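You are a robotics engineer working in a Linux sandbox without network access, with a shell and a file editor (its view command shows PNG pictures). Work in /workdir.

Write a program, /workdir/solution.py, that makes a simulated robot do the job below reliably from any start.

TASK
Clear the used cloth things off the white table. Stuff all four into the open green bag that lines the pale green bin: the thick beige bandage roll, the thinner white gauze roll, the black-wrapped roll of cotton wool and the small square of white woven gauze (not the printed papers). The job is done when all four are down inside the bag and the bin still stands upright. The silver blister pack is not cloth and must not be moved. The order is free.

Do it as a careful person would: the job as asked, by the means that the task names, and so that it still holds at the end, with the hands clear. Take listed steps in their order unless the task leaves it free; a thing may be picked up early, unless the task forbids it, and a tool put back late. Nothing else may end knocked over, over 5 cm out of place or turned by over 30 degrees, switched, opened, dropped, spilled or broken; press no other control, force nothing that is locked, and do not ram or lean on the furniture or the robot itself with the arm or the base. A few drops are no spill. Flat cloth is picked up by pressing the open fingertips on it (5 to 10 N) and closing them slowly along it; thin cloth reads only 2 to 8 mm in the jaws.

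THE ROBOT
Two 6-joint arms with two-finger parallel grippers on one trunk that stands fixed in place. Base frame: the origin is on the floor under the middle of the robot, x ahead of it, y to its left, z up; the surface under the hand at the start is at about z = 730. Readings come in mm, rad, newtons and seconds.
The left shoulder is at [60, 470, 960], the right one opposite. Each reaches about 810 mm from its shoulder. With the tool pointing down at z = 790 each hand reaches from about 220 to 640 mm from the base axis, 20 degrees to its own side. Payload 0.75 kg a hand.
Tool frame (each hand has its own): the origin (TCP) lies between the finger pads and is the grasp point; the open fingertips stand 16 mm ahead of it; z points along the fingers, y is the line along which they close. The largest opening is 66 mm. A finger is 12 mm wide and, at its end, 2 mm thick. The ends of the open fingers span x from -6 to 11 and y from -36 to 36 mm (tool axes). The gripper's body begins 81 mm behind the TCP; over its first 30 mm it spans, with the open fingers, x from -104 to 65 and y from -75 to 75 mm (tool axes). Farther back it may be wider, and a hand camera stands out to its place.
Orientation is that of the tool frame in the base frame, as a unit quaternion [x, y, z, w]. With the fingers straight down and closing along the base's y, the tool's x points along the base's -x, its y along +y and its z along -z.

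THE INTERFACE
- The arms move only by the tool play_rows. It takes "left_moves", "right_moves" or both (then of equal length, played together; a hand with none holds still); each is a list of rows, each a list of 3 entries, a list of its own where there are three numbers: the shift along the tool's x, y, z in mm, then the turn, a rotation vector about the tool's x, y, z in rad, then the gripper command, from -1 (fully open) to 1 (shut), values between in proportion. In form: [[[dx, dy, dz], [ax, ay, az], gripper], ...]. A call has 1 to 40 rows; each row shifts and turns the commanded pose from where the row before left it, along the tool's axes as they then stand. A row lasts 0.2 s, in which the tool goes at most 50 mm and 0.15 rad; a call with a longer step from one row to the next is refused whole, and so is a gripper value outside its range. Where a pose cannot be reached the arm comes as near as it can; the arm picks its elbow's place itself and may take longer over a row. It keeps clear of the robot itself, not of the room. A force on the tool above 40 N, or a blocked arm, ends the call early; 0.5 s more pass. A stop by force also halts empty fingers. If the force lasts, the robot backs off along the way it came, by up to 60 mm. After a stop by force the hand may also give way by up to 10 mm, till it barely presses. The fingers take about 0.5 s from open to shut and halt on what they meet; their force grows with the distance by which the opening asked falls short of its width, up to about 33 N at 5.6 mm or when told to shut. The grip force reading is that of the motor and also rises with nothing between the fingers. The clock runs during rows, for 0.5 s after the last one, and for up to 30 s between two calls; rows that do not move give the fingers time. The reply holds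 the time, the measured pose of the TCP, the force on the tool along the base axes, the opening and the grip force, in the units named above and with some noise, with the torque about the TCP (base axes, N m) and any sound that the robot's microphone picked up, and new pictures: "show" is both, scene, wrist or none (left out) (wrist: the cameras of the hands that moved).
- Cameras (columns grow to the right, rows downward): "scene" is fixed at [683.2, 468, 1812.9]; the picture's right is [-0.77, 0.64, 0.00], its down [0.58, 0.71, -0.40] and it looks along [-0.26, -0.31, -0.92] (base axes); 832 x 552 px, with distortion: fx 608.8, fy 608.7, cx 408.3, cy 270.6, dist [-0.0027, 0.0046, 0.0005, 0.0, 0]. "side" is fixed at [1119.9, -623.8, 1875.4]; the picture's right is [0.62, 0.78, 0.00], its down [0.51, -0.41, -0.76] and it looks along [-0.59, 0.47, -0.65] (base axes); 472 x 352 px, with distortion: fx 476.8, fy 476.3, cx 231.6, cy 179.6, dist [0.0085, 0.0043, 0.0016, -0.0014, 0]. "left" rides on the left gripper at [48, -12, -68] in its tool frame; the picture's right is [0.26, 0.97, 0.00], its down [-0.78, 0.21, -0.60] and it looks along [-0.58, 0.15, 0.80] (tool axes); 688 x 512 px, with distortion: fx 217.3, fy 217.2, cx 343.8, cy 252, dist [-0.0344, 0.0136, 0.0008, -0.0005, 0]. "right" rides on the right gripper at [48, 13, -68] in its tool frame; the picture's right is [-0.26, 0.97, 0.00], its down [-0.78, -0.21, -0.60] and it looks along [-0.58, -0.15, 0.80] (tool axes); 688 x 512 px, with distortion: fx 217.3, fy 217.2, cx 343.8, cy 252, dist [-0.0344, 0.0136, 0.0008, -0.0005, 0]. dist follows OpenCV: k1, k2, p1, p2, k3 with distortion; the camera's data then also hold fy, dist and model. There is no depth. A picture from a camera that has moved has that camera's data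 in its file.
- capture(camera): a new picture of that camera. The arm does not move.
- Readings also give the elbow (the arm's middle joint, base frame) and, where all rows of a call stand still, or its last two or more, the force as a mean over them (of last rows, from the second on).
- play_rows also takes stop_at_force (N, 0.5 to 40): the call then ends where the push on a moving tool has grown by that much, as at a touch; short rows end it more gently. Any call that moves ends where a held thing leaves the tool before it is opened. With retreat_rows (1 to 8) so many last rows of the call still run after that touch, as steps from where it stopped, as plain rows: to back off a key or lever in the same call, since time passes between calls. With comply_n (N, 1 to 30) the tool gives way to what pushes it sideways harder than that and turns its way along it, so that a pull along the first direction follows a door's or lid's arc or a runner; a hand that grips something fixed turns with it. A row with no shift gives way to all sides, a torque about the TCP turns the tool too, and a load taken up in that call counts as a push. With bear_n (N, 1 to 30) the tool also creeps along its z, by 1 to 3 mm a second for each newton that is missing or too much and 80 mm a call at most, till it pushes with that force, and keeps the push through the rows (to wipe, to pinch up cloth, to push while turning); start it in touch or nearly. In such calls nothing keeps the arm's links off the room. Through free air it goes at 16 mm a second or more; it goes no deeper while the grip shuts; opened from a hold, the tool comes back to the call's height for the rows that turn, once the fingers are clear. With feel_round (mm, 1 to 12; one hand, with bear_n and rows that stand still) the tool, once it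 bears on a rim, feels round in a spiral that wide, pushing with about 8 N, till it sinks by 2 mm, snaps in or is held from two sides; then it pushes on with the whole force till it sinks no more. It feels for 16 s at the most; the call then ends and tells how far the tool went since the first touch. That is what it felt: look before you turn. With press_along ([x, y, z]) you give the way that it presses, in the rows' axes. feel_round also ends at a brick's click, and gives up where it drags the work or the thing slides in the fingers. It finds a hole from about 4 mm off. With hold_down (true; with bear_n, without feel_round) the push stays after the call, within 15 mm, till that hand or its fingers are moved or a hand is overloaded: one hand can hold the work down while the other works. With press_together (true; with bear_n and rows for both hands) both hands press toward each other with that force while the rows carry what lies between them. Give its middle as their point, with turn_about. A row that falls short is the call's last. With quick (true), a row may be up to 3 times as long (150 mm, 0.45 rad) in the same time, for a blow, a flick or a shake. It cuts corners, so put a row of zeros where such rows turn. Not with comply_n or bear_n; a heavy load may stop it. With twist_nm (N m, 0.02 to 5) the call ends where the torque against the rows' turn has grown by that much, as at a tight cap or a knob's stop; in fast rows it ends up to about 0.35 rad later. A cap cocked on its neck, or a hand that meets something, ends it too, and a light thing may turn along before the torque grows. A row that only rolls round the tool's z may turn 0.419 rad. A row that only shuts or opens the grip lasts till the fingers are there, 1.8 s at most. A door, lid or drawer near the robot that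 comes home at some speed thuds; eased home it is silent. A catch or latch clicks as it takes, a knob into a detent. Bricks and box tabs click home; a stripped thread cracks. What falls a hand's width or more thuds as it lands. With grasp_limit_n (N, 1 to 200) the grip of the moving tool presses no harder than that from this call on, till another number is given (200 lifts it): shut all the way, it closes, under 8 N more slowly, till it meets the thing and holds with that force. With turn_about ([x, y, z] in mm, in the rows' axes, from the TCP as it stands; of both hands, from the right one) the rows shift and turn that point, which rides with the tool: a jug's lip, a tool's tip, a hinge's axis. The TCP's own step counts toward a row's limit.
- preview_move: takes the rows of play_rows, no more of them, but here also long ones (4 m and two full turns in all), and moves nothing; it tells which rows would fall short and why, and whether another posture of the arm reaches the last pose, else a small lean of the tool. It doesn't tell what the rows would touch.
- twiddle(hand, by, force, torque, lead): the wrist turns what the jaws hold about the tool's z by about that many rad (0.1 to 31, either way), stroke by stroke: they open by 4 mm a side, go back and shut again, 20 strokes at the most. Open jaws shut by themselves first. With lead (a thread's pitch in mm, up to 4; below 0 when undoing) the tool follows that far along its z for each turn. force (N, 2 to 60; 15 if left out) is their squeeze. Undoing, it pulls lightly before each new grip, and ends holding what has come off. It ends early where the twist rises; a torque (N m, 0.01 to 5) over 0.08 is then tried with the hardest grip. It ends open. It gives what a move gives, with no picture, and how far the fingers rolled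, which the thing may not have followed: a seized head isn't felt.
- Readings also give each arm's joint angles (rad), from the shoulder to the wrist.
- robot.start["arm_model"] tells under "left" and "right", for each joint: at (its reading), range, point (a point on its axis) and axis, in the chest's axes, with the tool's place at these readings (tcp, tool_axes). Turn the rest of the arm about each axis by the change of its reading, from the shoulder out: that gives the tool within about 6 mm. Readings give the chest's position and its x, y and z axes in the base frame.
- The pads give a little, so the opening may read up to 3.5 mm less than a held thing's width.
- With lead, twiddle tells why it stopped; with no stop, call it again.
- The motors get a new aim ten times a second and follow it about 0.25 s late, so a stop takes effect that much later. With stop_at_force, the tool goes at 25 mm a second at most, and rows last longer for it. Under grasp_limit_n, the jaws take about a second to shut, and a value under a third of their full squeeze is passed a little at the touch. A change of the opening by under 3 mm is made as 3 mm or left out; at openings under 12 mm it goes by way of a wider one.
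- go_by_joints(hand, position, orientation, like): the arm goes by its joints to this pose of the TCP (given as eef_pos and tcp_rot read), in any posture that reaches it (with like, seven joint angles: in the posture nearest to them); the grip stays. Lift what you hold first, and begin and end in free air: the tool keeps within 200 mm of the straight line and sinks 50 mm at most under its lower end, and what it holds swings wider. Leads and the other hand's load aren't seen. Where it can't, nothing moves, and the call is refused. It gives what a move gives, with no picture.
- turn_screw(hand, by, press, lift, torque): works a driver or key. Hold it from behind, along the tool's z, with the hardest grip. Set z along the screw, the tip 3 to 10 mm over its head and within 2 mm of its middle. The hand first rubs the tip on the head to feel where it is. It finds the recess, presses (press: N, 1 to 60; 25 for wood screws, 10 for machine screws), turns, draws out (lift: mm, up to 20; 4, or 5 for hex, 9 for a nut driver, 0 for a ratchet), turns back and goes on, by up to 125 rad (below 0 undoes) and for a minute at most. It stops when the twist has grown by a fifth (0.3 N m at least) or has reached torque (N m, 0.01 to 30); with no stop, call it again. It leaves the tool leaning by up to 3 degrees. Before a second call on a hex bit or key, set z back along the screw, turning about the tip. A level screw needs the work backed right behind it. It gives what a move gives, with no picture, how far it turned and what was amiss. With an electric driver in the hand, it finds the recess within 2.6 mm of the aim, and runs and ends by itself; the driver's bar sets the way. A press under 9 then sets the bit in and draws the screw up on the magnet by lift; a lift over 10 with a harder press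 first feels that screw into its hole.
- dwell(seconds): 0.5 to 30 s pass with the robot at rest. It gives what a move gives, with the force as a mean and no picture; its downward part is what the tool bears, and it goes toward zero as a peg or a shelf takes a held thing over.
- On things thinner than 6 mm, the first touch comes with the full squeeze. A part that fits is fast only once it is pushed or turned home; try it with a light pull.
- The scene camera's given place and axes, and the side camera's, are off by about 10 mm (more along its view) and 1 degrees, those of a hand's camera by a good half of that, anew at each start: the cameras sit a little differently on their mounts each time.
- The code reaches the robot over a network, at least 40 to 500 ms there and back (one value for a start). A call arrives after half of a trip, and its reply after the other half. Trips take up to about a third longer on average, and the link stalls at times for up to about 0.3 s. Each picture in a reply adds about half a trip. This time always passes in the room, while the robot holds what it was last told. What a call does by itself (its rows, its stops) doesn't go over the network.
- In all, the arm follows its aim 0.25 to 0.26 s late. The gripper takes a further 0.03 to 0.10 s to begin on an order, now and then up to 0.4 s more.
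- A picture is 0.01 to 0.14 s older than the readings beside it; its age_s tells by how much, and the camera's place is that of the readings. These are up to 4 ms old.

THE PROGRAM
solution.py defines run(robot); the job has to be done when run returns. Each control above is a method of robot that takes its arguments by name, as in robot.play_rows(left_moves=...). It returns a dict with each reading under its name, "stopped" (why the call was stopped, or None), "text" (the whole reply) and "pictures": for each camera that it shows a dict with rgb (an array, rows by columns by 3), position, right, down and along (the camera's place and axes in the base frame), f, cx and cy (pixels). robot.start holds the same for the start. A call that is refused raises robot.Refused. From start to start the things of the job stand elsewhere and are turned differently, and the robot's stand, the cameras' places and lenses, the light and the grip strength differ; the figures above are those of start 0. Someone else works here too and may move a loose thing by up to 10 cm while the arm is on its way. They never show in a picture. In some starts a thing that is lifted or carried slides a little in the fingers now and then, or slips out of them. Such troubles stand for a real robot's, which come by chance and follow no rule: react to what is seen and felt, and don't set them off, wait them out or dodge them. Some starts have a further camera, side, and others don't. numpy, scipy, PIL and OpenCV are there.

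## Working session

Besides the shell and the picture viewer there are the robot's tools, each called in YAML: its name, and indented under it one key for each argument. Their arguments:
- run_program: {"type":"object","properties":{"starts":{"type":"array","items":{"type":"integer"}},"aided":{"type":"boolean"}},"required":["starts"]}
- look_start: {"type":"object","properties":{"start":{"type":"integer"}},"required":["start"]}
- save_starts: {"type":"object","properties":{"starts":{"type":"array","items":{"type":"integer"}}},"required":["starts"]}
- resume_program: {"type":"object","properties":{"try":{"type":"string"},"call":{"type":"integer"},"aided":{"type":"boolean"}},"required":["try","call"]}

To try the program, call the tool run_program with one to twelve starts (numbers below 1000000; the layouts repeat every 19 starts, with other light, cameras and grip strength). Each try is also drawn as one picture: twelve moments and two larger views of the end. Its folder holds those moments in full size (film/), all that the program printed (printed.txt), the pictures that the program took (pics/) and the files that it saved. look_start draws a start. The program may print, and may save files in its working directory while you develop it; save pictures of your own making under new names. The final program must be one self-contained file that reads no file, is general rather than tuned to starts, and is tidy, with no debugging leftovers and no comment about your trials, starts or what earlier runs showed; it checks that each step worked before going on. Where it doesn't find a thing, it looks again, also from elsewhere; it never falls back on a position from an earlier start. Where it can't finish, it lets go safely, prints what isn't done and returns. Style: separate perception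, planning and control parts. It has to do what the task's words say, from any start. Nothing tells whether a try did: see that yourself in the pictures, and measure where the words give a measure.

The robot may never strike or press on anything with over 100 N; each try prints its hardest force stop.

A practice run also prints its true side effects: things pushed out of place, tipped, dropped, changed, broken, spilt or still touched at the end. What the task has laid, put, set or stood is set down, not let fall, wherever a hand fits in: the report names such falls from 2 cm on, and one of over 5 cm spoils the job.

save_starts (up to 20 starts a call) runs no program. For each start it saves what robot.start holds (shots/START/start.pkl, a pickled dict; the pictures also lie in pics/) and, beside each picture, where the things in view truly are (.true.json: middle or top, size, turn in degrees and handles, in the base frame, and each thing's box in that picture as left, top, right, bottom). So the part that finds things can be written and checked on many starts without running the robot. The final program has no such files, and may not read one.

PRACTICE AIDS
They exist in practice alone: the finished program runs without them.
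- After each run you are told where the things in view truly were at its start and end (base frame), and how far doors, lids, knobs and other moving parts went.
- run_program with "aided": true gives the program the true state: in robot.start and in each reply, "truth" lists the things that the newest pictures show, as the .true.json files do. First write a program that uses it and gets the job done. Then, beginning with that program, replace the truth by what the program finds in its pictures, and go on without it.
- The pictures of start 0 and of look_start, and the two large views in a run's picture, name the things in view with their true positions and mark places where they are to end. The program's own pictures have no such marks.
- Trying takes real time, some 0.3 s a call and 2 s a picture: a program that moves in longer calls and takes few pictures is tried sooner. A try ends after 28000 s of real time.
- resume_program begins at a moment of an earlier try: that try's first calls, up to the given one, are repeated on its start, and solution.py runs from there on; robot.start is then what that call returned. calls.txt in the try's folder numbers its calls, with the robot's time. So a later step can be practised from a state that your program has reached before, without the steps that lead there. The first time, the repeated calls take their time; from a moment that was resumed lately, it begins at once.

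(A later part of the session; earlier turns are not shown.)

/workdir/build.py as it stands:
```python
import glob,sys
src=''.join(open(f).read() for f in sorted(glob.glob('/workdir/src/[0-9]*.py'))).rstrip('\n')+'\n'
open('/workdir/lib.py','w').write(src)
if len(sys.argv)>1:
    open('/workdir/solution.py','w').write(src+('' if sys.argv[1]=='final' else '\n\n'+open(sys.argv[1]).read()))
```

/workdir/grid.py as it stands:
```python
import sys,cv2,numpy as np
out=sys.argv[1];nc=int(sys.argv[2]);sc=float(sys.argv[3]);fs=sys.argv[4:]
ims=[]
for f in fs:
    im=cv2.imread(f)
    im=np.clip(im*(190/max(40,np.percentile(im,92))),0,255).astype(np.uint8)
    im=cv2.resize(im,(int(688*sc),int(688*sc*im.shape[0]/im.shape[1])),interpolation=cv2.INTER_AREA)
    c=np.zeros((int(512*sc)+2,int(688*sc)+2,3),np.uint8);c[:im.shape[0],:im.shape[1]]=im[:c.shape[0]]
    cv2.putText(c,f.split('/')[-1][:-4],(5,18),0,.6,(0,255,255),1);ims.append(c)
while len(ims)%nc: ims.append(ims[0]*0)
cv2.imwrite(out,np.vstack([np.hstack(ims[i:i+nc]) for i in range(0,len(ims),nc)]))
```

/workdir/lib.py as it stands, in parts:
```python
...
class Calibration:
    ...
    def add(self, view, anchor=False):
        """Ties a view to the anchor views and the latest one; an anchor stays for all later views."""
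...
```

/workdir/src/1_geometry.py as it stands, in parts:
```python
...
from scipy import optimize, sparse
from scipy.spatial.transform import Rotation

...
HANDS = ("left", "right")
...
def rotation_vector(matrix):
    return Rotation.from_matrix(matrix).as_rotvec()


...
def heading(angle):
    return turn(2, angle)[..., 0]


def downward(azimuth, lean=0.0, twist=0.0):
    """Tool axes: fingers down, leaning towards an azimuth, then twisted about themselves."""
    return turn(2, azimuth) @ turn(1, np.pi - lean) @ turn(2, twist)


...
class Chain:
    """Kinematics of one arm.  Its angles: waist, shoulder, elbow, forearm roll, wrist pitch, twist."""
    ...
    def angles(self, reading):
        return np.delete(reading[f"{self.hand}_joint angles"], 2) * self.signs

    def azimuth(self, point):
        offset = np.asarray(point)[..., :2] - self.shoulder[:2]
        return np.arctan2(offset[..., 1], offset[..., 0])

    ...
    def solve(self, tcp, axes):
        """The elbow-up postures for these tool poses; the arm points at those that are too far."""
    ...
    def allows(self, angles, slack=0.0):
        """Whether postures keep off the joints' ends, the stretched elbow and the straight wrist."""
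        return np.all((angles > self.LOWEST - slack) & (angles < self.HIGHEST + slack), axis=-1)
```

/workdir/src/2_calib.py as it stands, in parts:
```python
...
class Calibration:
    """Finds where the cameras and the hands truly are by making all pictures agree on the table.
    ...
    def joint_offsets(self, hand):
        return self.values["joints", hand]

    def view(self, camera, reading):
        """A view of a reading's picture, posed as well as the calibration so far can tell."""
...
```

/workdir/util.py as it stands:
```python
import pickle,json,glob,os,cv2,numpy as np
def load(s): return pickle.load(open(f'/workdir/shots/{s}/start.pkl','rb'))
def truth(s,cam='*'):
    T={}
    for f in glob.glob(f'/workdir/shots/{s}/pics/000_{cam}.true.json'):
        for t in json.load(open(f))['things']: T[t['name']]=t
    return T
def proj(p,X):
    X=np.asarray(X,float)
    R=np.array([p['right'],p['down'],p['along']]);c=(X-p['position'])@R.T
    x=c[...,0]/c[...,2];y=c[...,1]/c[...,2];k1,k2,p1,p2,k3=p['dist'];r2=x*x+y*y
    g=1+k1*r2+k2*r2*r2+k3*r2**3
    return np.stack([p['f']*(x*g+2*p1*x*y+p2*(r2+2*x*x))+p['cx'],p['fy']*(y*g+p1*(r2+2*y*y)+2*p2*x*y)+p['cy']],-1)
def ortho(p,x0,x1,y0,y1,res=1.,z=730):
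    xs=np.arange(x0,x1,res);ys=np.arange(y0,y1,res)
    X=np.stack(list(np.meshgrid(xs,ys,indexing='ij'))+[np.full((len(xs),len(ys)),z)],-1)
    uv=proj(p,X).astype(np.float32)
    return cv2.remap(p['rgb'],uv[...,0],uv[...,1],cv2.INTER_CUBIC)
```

```bash
cd /workdir && cat > src/7_control.py <<'EOF'

# ======================================================================== Control

class Arm:
    """Moves one hand through true postures, allowing for its joints' offsets and their sag."""

    ROW_TURN = 0.11
    MOST_ROWS = 40

    def __init__(self, robot, chain, calibration):
        self.robot, self.chain, self.calibration, self.hand = robot, chain, calibration, chain.hand
        self.reading = robot.start
        self.aim = chain.tool(chain.angles(self.reading))
        self.grip = -1.0

    @property
    def posture(self):
        return self.chain.angles(self.reading) + self.calibration.joint_offsets(self.hand)

    @property
    def pose(self):
        return self.chain.tool(self.posture)

    @property
    def opening(self):
        return self.reading[f"{self.hand}_opening"]

    @property
    def sag(self):
        """What the joints fall short of their aim."""
        return self.chain.solve(*self.aim) - self.chain.angles(self.reading)

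    def play(self, rows, show="none", **options):
        self.reading = self.robot.play_rows(**{f"{self.hand}_moves": rows}, show=show, **options)
        return self.reading["stopped"]

    def still(self, count):
        return [[[0, 0, 0], [0, 0, 0], self.grip]] * count

    def follow(self, postures, step=30.0, show="none", **options):
        tcps, tools = self.chain.tool(postures - self.calibration.joint_offsets(self.hand))
        tcps, tools = np.vstack([[self.aim[0]], tcps]), Rotation.from_matrix(np.vstack([[self.aim[1]], tools]))
        cost = np.maximum(np.linalg.norm(np.diff(tcps, axis=0), axis=1) / step,
                          (tools[:-1].inv() * tools[1:]).magnitude() / self.ROW_TURN)
        along = np.concatenate([[0], np.cumsum(cost + 1e-6)])
        count = int(np.ceil(along[-1])) + 2
        pace = np.minimum(np.minimum(np.arange(1, count + 1), np.arange(count, 0, -1)), 3)
        marks = np.minimum(np.cumsum(pace) / pace.sum() * along[-1], along[-1])
        rows = []
        for tcp, axes in zip(np.column_stack([np.interp(marks, along, c) for c in tcps.T]),
                             Slerp(along, tools)(marks).as_matrix()):
            rows.append([((tcp - self.aim[0]) @ self.aim[1]).tolist(),
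                         rotation_vector(self.aim[1].T @ axes).tolist(), self.grip])
            self.aim = tcp, axes
        rows += self.still(1)
        while rows:
            batch, rows = rows[:self.MOST_ROWS], rows[self.MOST_ROWS:]
            stopped = self.play(batch, "none" if rows else show, **options)
            if stopped:
                self.aim = self.chain.tool(self.chain.angles(self.reading))
                return stopped
        return None
EOF
sed -i 's/from scipy.spatial.transform import Rotation$/from scipy.spatial.transform import Rotation, Slerp/' src/1_geometry.py
cat > p1.py <<'EOF'
import pickle
np.set_printoptions(suppress=True,precision=1,linewidth=200)
def run(robot):
    st=robot.start
    T={t['name']:t for t in st['truth']}
    ch={h:Chain(h,st) for h in HANDS};cal=Calibration(ch)
    for c in st['pictures']: cal.add(cal.view(c,st),True)
    cal.solve(40)
    A={h:Arm(robot,ch[h],cal) for h in HANDS}
    a=A['left'];c=ch['left'];log=[('start',st)]
    def rep(tag,p=None):
        r=a.reading
        print(tag,'t',r['clock'],'stop',r['stopped'],'pose',a.pose[0],'err',None if p is None else a.pose[0]-p,'aim-meas',a.aim[0]-r['left_eef_pos'],'sag',np.degrees(a.sag),'F',np.array(r['left_ft_force']),'open',r['left_opening'],r['left_grasp_force'],[l for l in r['text'].split('\n') if 'sound' in l or 'hear' in l])
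    def go(p,R,tag='',trim=False,look=None,**k):
        p=np.array(p,float);p0,R0=a.pose
        s=np.linspace(0,1,21)[1:]
        q=c.solve(p0+s[:,None]*(p-p0),Slerp([0,1],Rotation.from_matrix([R0,R]))(s).as_matrix())
        if not c.allows(q,.1).all(): print('not allowed',q[-1])
        sag=a.sag
        q=q+sag*(1 if trim else (1-s)[:,None])
        a.follow(q,show='wrist' if look is not None else 'none',**k)
        if look is not None:
            log.append(('left',a.reading))
            if look!='x':
                cal.add(cal.view('left',a.reading),look);cal.solve(20 if look else 4)
        rep(tag,p)
    def grip(g,n=4,**k):
        a.grip=g;a.play(a.still(n),**k);rep('grip')
    b=np.array(T['waste bin']['centre']);az=c.azimuth(b);by=np.radians(T['waste bin']['yaw'])
    go(b*[1,1,0]+[0,0,1120]-80*heading(az),downward(az,.3),'bin',look=True)
    go([330,80,1080],downward(-.96,.3),'work',look=True)
    def tool(p,yaw,lean):
        # fingers close across the line of the given yaw
        az=c.azimuth(p);z=downward(az,lean)[:,2];y=np.cross(z,heading(yaw));y/=np.linalg.norm(y)
        if y@downward(az,lean)[:,1]<0:y=-y
        return np.column_stack([np.cross(y,z),y,z])
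    def drop(z):
        yaw=by+np.round((az-by)/(np.pi/2))*np.pi/2
        R=downward(yaw);p=b*[1,1,0]-18*heading(yaw)
        go(a.pose[0]*[1,1,0]+[0,0,1070],a.pose[1],'up',look='x')
        go(p+[0,0,1070],R,'over')
        if z<990: go(p+[0,0,980],R,'mouth');go(p+[0,0,z],R,'in',trim=True,step=20,look='x')
        else: go(p+[0,0,z],R,'in')
        grip(-1,show='both')
        go(p+[0,0,1070],R,'out',look='x')
    for name,yaw,z in(('gauze bandage',91,1000),('gauze swab',21,775),('crepe bandage',17,775)):
        p=np.array(T[name]['centre']);p[2]=753
        R=tool(p,np.radians(yaw),0.3 if name[0]=='c' else 0)
        go(p*[1,1,0]+[0,0,1050]-(60*heading(c.azimuth(p)) if name[0]=='c' else 0),R,name)
        go(p-110*R[:,2],R,'pre',look=False)
        if name=='gauze swab':
            grip(-.55)
            go(p+[0,0,3],R,'near',trim=True,step=15,look='x')
            a.play(a.still(10),bear_n=7);rep('bear');print(a.reading['text'])
            a.play([[[0,0,0],[0,0,0],g] for g in np.linspace(-.55,1,18)]+[[[0,0,0],[0,0,0],1]]*3,bear_n=7,show='wrist');a.grip=1;rep('pinch');log.append(('left',a.reading))
        else:
            go(p,R,'at',trim=True,step=15,look='x')
            grip(1,6,show='wrist');log.append(('left',a.reading))
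        go(p-100*R[:,2],R,'lift',step=15,look='x')
        if name[0]=='c': go(p*[1,1,0]+[0,0,1050]-60*heading(c.azimuth(p)),R,name)
        drop(z)
    pickle.dump(log,open('log.pkl','wb'))
EOF
python3 build.py p1.py; python3 - <<'EOF'
from util import *
for s in range(19):
    T=truth(s); print(s,T['waste bin']['centre'][:2],T['waste bin']['yaw'],T['gauze swab']['centre'][:2],T['blister pack']['centre'][:2] if 'blister pack' in T else None)
EOF
```

```text
0 [407.0, 331.0] -47.0 [320.0, -90.0] [523.0, -186.0]
1 [445.0, 374.0] -104.0 [370.0, -40.0] [441.0, -115.0]
2 [424.0, 342.0] 150.0 [370.0, -40.0] [447.0, -91.0]
3 [414.0, 229.0] 69.0 [320.0, -90.0] [465.0, -138.0]
4 [470.0, 323.0] 4.0 [370.0, -40.0] [623.0, -149.0]
5 [414.0, 369.0] -16.0 [320.0, -40.0] [412.0, -93.0]
6 [519.0, 334.0] 10.0 [420.0, -40.0] [572.0, -146.0]
7 [499.0, 325.0] 176.0 [420.0, -40.0] [500.0, -115.0]
8 [404.0, 372.0] 164.0 [370.0, -40.0] [533.0, -109.0]
9 [425.0, 364.0] -159.0 [370.0, -40.0] [514.0, -119.0]
10 [430.0, 284.0] -36.0 [370.0, -40.0] [492.0, -164.0]
11 [442.0, 338.0] -92.0 [370.0, 10.0] [440.0, -34.0]
12 [432.0, 369.0] 52.0 [370.0, -40.0] [450.0, -98.0]
13 [392.0, 350.0] -87.0 [370.0, -40.0] [421.0, -130.0]
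14 [431.0, 273.0] -27.0 [370.0, -40.0] [511.0, -129.0]
15 [416.0, 379.0] 28.0 [370.0, -40.0] [508.0, -224.0]
16 [507.0, 333.0] 153.0 [420.0, -40.0] [633.0, -121.0]
17 [474.0, 377.0] 161.0 [370.0, -40.0] [556.0, -101.0]
18 [444.0, 279.0] 81.0 [420.0, -40.0] [533.0, -98.0]
```

run_program:
  starts: [0]
  aided: true

```text
start 0: the program ran to its end; ended at 98 s after 37 calls; force stops 0; side effects: none; picture: runs/005_start0/film.png
truly, at the start (base frame, mm): blister pack middle [523.0, -186.0, 732.0], turned -150.0 degrees; crepe bandage middle [459.0, 30.0, 750.0]; waste bin middle [407.0, 331.0, 861.0], turned -47.0 degrees; gauze bandage middle [320.0, 30.0, 745.0]; cotton wool roll middle [450.0, -79.0, 747.0]; gauze swab middle [320.0, -90.0, 731.0], its own corners [[300.0, -135.0, 731.0], [365.0, -110.0, 731.0], [340.0, -45.0, 731.0], [275.0, -70.0, 731.0]], 100% lying open; hand gel pump bottle pump middle [312.0, -575.0, 928.0], slid to -0.0 (shut 0.0, open 13.0); lid middle [310.0, -670.0, 940.0], turned 100.0 degrees; lid middle [405.0, -540.0, 859.0], turned 80.0 degrees; bin liner middle [409.0, 329.0, 875.0]; hand gel pump bottle middle [310.0, -565.0, 818.0], turned 100.0 degrees; bin handle middle [523.0, 222.0, 891.0], turned to -0.0 degrees (shut 0.0, open 220.0); medicine bottle middle [405.0, -540.0, 798.0], turned 80.0 degrees; water bottle middle [310.0, -670.0, 836.0], turned 100.0 degrees; rubber stamp middle [300.0, -475.0, 769.0], turned 80.0 degrees; inspection card middle [405.0, -435.0, 730.0], its own corners [[352.0, -478.0, 730.0], [462.0, -472.0, 730.0], [458.0, -392.0, 730.0], [348.0, -398.0, 730.0]], 100% lying open
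truly, at the end (base frame, mm): blister pack middle [523.0, -186.0, 732.0], turned -150.0 degrees; crepe bandage middle [402.0, 348.0, 758.0]; waste bin middle [408.0, 330.0, 861.0], turned -47.0 degrees; gauze bandage middle [376.0, 323.0, 750.0]; cotton wool roll middle [450.0, -79.0, 747.0]; gauze swab middle [320.0, -90.0, 731.0], its own corners [[300.0, -135.0, 731.0], [365.0, -110.0, 731.0], [340.0, -45.0, 731.0], [275.0, -70.0, 731.0]], 100% lying open; bin liner middle [405.0, 323.0, 876.0]; bin handle middle [524.0, 222.0, 891.0], turned to -0.0 degrees (shut 0.0, open 220.0); hand gel pump bottle pump middle [312.0, -575.0, 928.0], slid to -0.0 (shut 0.0, open 13.0); lid middle [310.0, -670.0, 940.0], turned 100.0 degrees; lid middle [405.0, -540.0, 859.0], turned 80.0 degrees; hand gel pump bottle middle [310.0, -565.0, 818.0], turned 100.0 degrees; wipe sachet middle [594.0, 357.0, 732.0]; medicine bottle middle [405.0, -540.0, 798.0], turned 80.0 degrees; water bottle middle [310.0, -670.0, 836.0], turned 100.0 degrees; rubber stamp middle [300.0, -475.0, 769.0], turned 80.0 degrees
truly, parts that move: hand gel pump bottle pump slides from 0 (shut) to 13 (open) mm: -0 at the start, -0 to -0 on the way, -0 at the end; bin handle turns from 0 (shut) to 220 (open) degrees: -0 at the start, -0 to -0 on the way, -0 at the end; Monday lid turns from 0 (shut) to 125 (open) degrees: -0 at the start, -0 to -0 on the way, -0 at the end; Tuesday lid turns from 0 (shut) to 125 (open) degrees: -0 at the start, -0 to -0 on the way, -0 at the end; tweezer arm turns from 0 (shut) to 2 (open) degrees: -0 at the start, -0 to -0 on the way, -0 at the end; Wednesday lid turns from 0 (shut) to 125 (open) degrees: -0 at the start, -0 to -0 on the way, -0 at the end; Thursday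 lid turns from 0 (shut) to 125 (open) degrees: -0 at the start, -0 to -0 on the way, -0 at the end
e [391.8 341.  775.9] err [-2.9 -3.2  0.9] aim-meas [  0.5  -0.7 -10.8] sag [-0.4  2.2 -0.7  1.1 -0.6 -1.3] F [0.9 0.  8.9] open 0.0 25.9 []
grip t 62.6 stop None pose [392.2 340.8 774.1] err None aim-meas [ 0.2 -0.7 -9. ] sag [-0.4  1.9 -0.7  1.1 -0.2 -1.4] F [1.7 0.5 4.9] open 65.9 0.0 []
out t 66.0 stop None pose [ 390.8  347.9 1064.7] err [-3.9  3.7 -5.3] aim-meas [ 3.6 -3.8  5.8] sag [-0.7  0.2 -1.2  0.6 -0.1 -0.8] F [-2.2 -0.5 -9.3] open 65.9 0.0 []
crepe bandage t 69.4 stop None pose [ 413.1   81.6 1055.7] err [-5.6  7.1  5.7] aim-meas [ 4.6 -7.5 -5.5] sag [-0.1  2.1 -2.2  0.1  0.1 -0.1] F [-13.9  16.5  -9.6] open 65.9 0.0 []
pre t 72.0 stop None pose [433.7  54.3 870.3] err [-3.4  0.2 12.3] aim-meas [  2.4  -2.3 -11.2] sag [ 0.   1.9 -1.1  0.2 -0.   0.1] F [ 2.5 -3.7  4.8] open 65.9 0.1 []
at t 75.4 stop None pose [455.5  34.6 754. ] err [-3.5  4.6  1. ] aim-meas [  4.   -4.  -14.8] sag [ 0.   2.9 -2.7  0.   0.   0.4] F [-20.2  22.7  15.3] open 65.9 1.1 []
grip t 77.4 stop None pose [456.3  34.2 751.7] err None aim-meas [  2.6  -3.4 -12.9] sag [ 0.   2.5 -2.4 -0.1  0.2  0.1] F [-14.1  15.9   9.5] open 33.8 33.2 []
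lift t 80.2 stop None pose [434.5  56.3 837.1] err [ -4.7   4.4 -11.4] aim-meas [ 4.2 -4.6 11.4] sag [-0.  -0.4 -1.4  0.2  0.6  0.1] F [ 14.4 -16.1  -5.4] open 33.8 32.9 []
crepe bandage t 82.8 stop None pose [ 415.3   78.6 1036.1] err [ -3.4   4.1 -13.9] aim-meas [ 3.3 -4.1 14.9] sag [-0.1 -0.1 -2.1  0.2  0.1 -0.3] F [ -2.6   1.2 -10.6] open 33.8 32.6 []
up t 84.2 stop None pose [ 410.7   83.9 1070.1] err [-4.6  5.3  0.1] aim-meas [ 4.2 -5.6 -0.1] sag [ 0.   1.2 -1.8 -0.1 -0.1  0.2] F [-11.3  13.5 -10.4] open 33.8 32.7 []
over t 87.5 stop None pose [ 392.8  347.4 1068.8] err [-2.   3.2 -1.2] aim-meas [ 2.1 -3.2  1.7] sag [-0.7  0.3 -0.6  0.6 -0.1 -0.5] F [16.1 -6.7  5.1] open 33.8 33.3 []
mouth t 89.3 stop None pose [390.7 348.6 989.8] err [-4.1  4.4  9.8] aim-meas [ 3.7 -5.  -9.3] sag [-0.8  2.  -0.5  0.6 -0.6 -0.8] F [ 2.8 -0.3  7. ] open 33.8 32.7 []
in t 92.7 stop None pose [395.4 342.3 780. ] err [ 0.7 -1.8  5. ] aim-meas [ -2.8  -1.2 -15.6] sag [-0.5  3.  -0.9  0.7 -0.3 -0.9] F [-6.4  3.6 18.4] open 34.6 32.8 []
grip t 94.3 stop None pose [392.3 342.3 773.2] err None aim-meas [ 0.6 -1.4 -8.8] sag [-0.5  1.9 -0.9  1.2 -0.2 -1.1] F [ 1.7 -0.9  7. ] open 65.9 0.1 []
out t 97.7 stop None pose [ 390.5  347.9 1065.3] err [-4.3  3.7 -4.7] aim-meas [ 4.1 -4.1  5.5] sag [-0.6  0.3 -1.3  0.5 -0.1 -0.7] F [ -1.3  -0.4 -10.2] open 65.9 0.1 []
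```

```bash
cd /workdir && cat runs/005_start0/printed.txt | head -60 | cut -c1-230; ls runs/005_start0/pics | grep png
```

```text
bin t 3.9 stop None pose [ 337.5  363.6 1123.3] err [4.8 2.8 3.3] aim-meas [-0.8  0.4  2.1] sag [-0.2 -0.5  0.1  0.4 -0.2  0.1] F [10.2 -4.7  8.8] open 65.9 0.1 []
work t 7.5 stop None pose [ 331.5   86.7 1081. ] err [1.5 6.7 1. ] aim-meas [ 1.  -2.4  0.4] sag [ 0.   0.5 -0.7 -0.3  0.   0.3] F [-8.  13.1 -7.6] open 65.9 0.1 []
gauze bandage t 10.6 stop None pose [ 320.6   31.5 1050.7] err [0.6 1.5 0.7] aim-meas [-0.6 -1.5 -1. ] sag [-0.1  0.1 -0.  -0.1 -0.2  0.3] F [-14.9  26.  -13.4] open 65.9 0.0 []
pre t 13.2 stop None pose [322.6  29.9 870. ] err [ 2.6 -0.1  7. ] aim-meas [-1.9  0.6 -6.6] sag [-0.1  0.4  0.5 -0.2 -0.6  0.4] F [ 2.4 -4.8  5.8] open 65.9 0.0 []
at t 16.4 stop None pose [320.4  29.7 752.4] err [ 0.4 -0.3 -0.6] aim-meas [-2.8  2.  -5.5] sag [-0.1  0.4  0.5 -0.3 -0.3  0.2] F [ 2.8 -3.8  4.2] open 65.9 0.1 []
grip t 18.6 stop None pose [319.2  29.6 750.8] err None aim-meas [-2.6  2.4 -4.3] sag [ 0.   0.2  0.4 -0.3 -0.1  0.3] F [ 5.2 -7.3  5.1] open 20.9 33.5 []
lift t 21.4 stop None pose [315.8  35.5 833.2] err [ -4.2   5.5 -19.8] aim-meas [ 3.5 -5.7 20. ] sag [ 0.1 -1.8 -0.8 -0.1  0.4  0. ] F [-1.   3.5 -8.7] open 20.5 32.8 []
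up t 24.1 stop None pose [ 315.    35.8 1071.9] err [-0.8  0.3  1.9] aim-meas [ 0.3 -0.3 -0.8] sag [ 0.1  0.4 -0.3  0.   0.2  0. ] F [-13.9  26.2 -14.9] open 20.5 32.8 []
over t 27.6 stop None pose [ 396.   342.7 1063.6] err [ 1.3 -1.4 -6.4] aim-meas [-1.5  1.   6.9] sag [-0.1 -1.1  0.   0.4 -0.1 -0.4] F [16.3 -6.6  7. ] open 20.5 32.4 []
in t 29.3 stop None pose [395.1 343.9 999.9] err [ 0.4 -0.3 -0.1] aim-meas [-0.4  0.1  0.4] sag [-0.2 -0.1  0.   0.4  0.1 -0. ] F [ 7.3 -1.9  5.8] open 20.5 33.4 []
grip t 31.1 stop None pose [395.  343.8 999.3] err None aim-meas [-0.2  0.6  0.9] sag [-0.3 -0.1 -0.1  0.6  0.2 -0.1] F [ 6.8 -3.3  4.4] open 65.9 0.1 []
out t 32.9 stop None pose [ 394.7  343.2 1058.8] err [ -0.   -1.  -11.2] aim-meas [-0.2  0.6 11.7] sag [-0.2 -1.1 -0.9  0.6  0.4 -0.4] F [-1.7  1.  -9.2] open 65.9 0.1 []
not allowed [-1.1  0.9  0.2 -0.   2.  -1.5]
gauze swab t 36.9 stop None pose [ 289.9  -27.4 1017.7] err [-30.1  62.6 -32.3] aim-meas [ 0.6 -0.4  0.2] sag [ 0.1  2.  -3.9 -0.1  1.9 -0. ] F [-5.  12.2 -3.1] open 65.9 0.1 []
not allowed [-1.1  1.2  0.2 -0.   1.7 -1.5]
pre t 39.3 stop None pose [310.9 -70.6 858.9] err [-9.1 19.4 -4.1] aim-meas [-0.  -2.2  0.5] sag [ 0.   1.1 -2.2 -0.2  0.5  0.2] F [-3.1  8.   3.6] open 65.9 0.1 []
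grip t 41.3 stop None pose [311.6 -71.1 858.6] err None aim-meas [-0.3 -2.1  0.4] sag [ 0.   0.9 -1.8 -0.3  0.5  0.2] F [-1.   3.6  2.2] open 51.1 0.0 []
not allowed [-1.1  1.4  0.2 -0.   1.6 -1.5]
near t 43.2 stop None pose [314.6 -80.  792.7] err [-5.4 10.  36.7] aim-meas [ -0.1  -1.2 -36.5] sag [ 0.1  8.2 -9.5 -0.3  2.1  0.3] F [ 1.8 -4.1  6.2] open 51.1 0.0 []
bear t 45.1 stop None pose [314.8 -80.3 779.8] err None aim-meas [ -0.   -0.9 -23.2] sag [  0.1   8.  -11.6  -0.3   4.7   0.3] F [ 0.2 -1.6  6. ] open 51.1 0.0 []
clock: 45.1
left_eef_pos: [311.0, -91.0, 780.7]
left_tcp_rot: [-0.157, 0.987, -0.028, 0.027]
left_ft_force: [0.2, -1.6, 6.0]
left_mean force: [-0.26, 0.34, 5.64]
left_wrist_torque: [0.45, 0.09, 0.0]
left_opening: 51.1
left_grasp_force: 0.0
left_joint angles: [1.162, 1.225, 0.0, 0.431, -0.037, 1.419, 1.482]
left_elbow: [180.1, 191.9, 1006.0]
left hand out of reach, approached as far as the arm can: row 6 (row 6: joint 2 at its end (1 is at the shoulder); short by 0.0 mm and 0.0 rad)
right_eef_pos: [300.2, -470.6, 1157.6]
right_tcp_rot: [0.002, 1.0, -0.001, -0.003]
right_ft_force: [1.0, -0.8, 0.9]
right_mean force: [0.99, -0.65, 1.16]
right_wrist_torque: [-0.02, 0.04, -0.02]
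right_opening: 65.9
right_grasp_force: 0.1
right_joint angles: [0.0, -0.337, 0.0, 1.587, -0.002, 1.899, 0.0]
right_elbow: [17.0, -469.9, 1263.0]
left joints allow a turn about the tool's z of: [0.175, -1.571]
chest position: [-0.1, -0.1, 960.2]
chest axes: [[1.0, 0.0, 0.0], [0.0, 1.0, 0.0], [0.0, 0.0, 1.0]]
pinch t 46.5 stop None pose [314.  -78.1 767.6] err None aim-meas [  0.8  -3.  -11.3] sag [  0.1   7.7 -13.5  -0.4   6.4   0.3] F [ 3.  -7.8  5.3] open 41.8 0.0 []
not allowed [-1.1  1.2  0.2 -0.   1.7 -1.5]
lift t 49.1 stop None pose [309.8 -68.2 846.9] err [-10.2  21.8  -6.1] aim-meas [ 2.4 -5.4  3.5] sag [  0.1   5.9 -12.5  -0.2   5.8   0.3] F [-9.7 19.4 -2.1] open 0.0 25.6 []
not allowed [-1.1  0.9  0.2  0.   2.1 -1.5]
up t 51.7 stop None pose [ 282.6  -12.9 1023.4] err [-27.2  55.2 -46.6] aim-meas [ 2.4 -2.5 16.5] sag [  0.2   4.8 -12.9  -0.2   6.    0.4] F [-1.   2.4 -9.2] open 0.0 26.0 []
over t 55.5 stop None pose [ 394.4  349.  1069.2] err [-0.3  4.8 -0.8] aim-meas [ 0.4 -4.8  1.1] sag [-0.9  0.  -0.2  0.4 -0.4 -0.7] F [16.  -6.3  6.3] open 0.0 26.3 []
mouth t 57.4 stop None pose [391.6 349.3 989.1] err [-3.1  5.1  9.1] aim-meas [ 2.7 -5.6 -9.1] sag [-0.8  1.9 -0.5  0.4 -0.4 -0.7] F [ 1.8 -0.7  6.9] open 0.0 25.6 []
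in t 60.8 stop None pose [391.8 341.  775.9] err [-2.9 -3.2  0.9] aim-meas [  0.5  -0.7 -10.8] sag [-0.4  2.2 -0.7  1.1 -0.6 -1.3] F [0.9 0.  8.9] open 0.0 25.9 []
grip t 62.6 stop None pose [392.2 340.8 774.1] err None aim-meas [ 0.2 -0.7 -9. ] sag [-0.4  1.9 -0.7  1.1 -0.2 -1.4] F [1.7 0.5 4.9] open 65.9 0.0 []
out t 66.0 stop None pose [ 390.8  347.9 1064.7] err [-3.9  3.7 -5.3] aim-meas [ 3.6 -3.8  5.8] sag [-0.7  0.2 -1.2  0.6 -0.1 -0.8] F [-2.2 -0.5 -9.3] open 65.9 0.0 []
crepe bandage t 69.4 stop None pose [ 413.1   81.6 1055.7] err [-5.6  7.1  5.7] aim-meas [ 4.6 -7.5 -5.5] sag [-0.1  2.1 -2.2  0.1  0.1 -0.1] F [-13.9  16.5  -9.6] open 65.9 0.0 []
pre t 72.0 stop None pose [433.7  54.3 870.3] err [-3.4  0.2 12.3] aim-meas [  2.4  -2.3 -11.2] sag [ 0.   1.9 -1.1  0.2 -0.   0.1] F [ 2.5 -3.7  4.8] open 65.9 0.1 []
at t 75.4 stop None pose [455.5  34.6 754. ] err [-3.5  4.6  1. ] aim-meas [  4.   -4.  -14.8] sag [ 0.   2.9 -2.7  0.   0.   0.4] F [-20.2  22.7  15.3] open 65.9 1.1 []
grip t 77.4 stop None pose [456.3  34.2 751.7] err None aim-meas [  2.6  -3.4 -12.9] sag [ 0.   2.5 -2.4 -0.1  0.2  0.1] F [-14.1  15.9   9.5] open 33.8 33.2 []
lift t 80.2 stop None pose [434.5  56.3 837.1] err [ -4.7   4.4 -11.4] aim-meas [ 4.2 -4.6 11.4] sag [-0.  -0.4 -1.4  0.2  0.6  0.1] F [ 14.4 -16.1  -5.4] open 33.8 32.9 []
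crepe bandage t 82.8 stop None pose [ 415.3   78.6 1036.1] err [ -3.4   4.1 -13.9] aim-meas [ 3.3 -4.1 14.9] sag [-0.1 -0.1 -2.1  0.2  0.1 -0.3] F [ -2.6   1.2 -10.6] open 33.8 32.6 []
up t 84.2 stop None pose [ 410.7   83.9 1070.1] err [-4.6  5.3  0.1] aim-meas [ 4.2 -5.6 -0.1] sag [ 0.   1.2 -1.8 -0.1 -0.1  0.2] F [-11.3  13.5 -10.4] open 33.8 32.7 []
000_left.png
000_right.png
000_scene.png
000_side.png
001_left.png
002_left.png
005_left.png
007_left.png
008_left.png
010_left.png
011_left.png
016_left.png
016_scene.png
017_left.png
020_left.png
022_left.png
025_left.png
026_left.png
028_left.png
032_left.png
034_left.png
034_scene.png
035_left.png
038_left.png
039_left.png
041_left.png
042_left.png
045_left.png
049_left.png
050_left.png
050_scene.png
051_left.png
```

```bash
cd /workdir && P=runs/005_start0/pics; python3 grid.py v/a.png 3 0.7 $P/007_left.png $P/008_left.png $P/010_left.png $P/016_left.png $P/016_scene.png $P/017_left.png $P/039_left.png $P/041_left.png $P/042_left.png $P/049_left.png $P/050_left.png $P/050_scene.png
```

```text
(no output)
```

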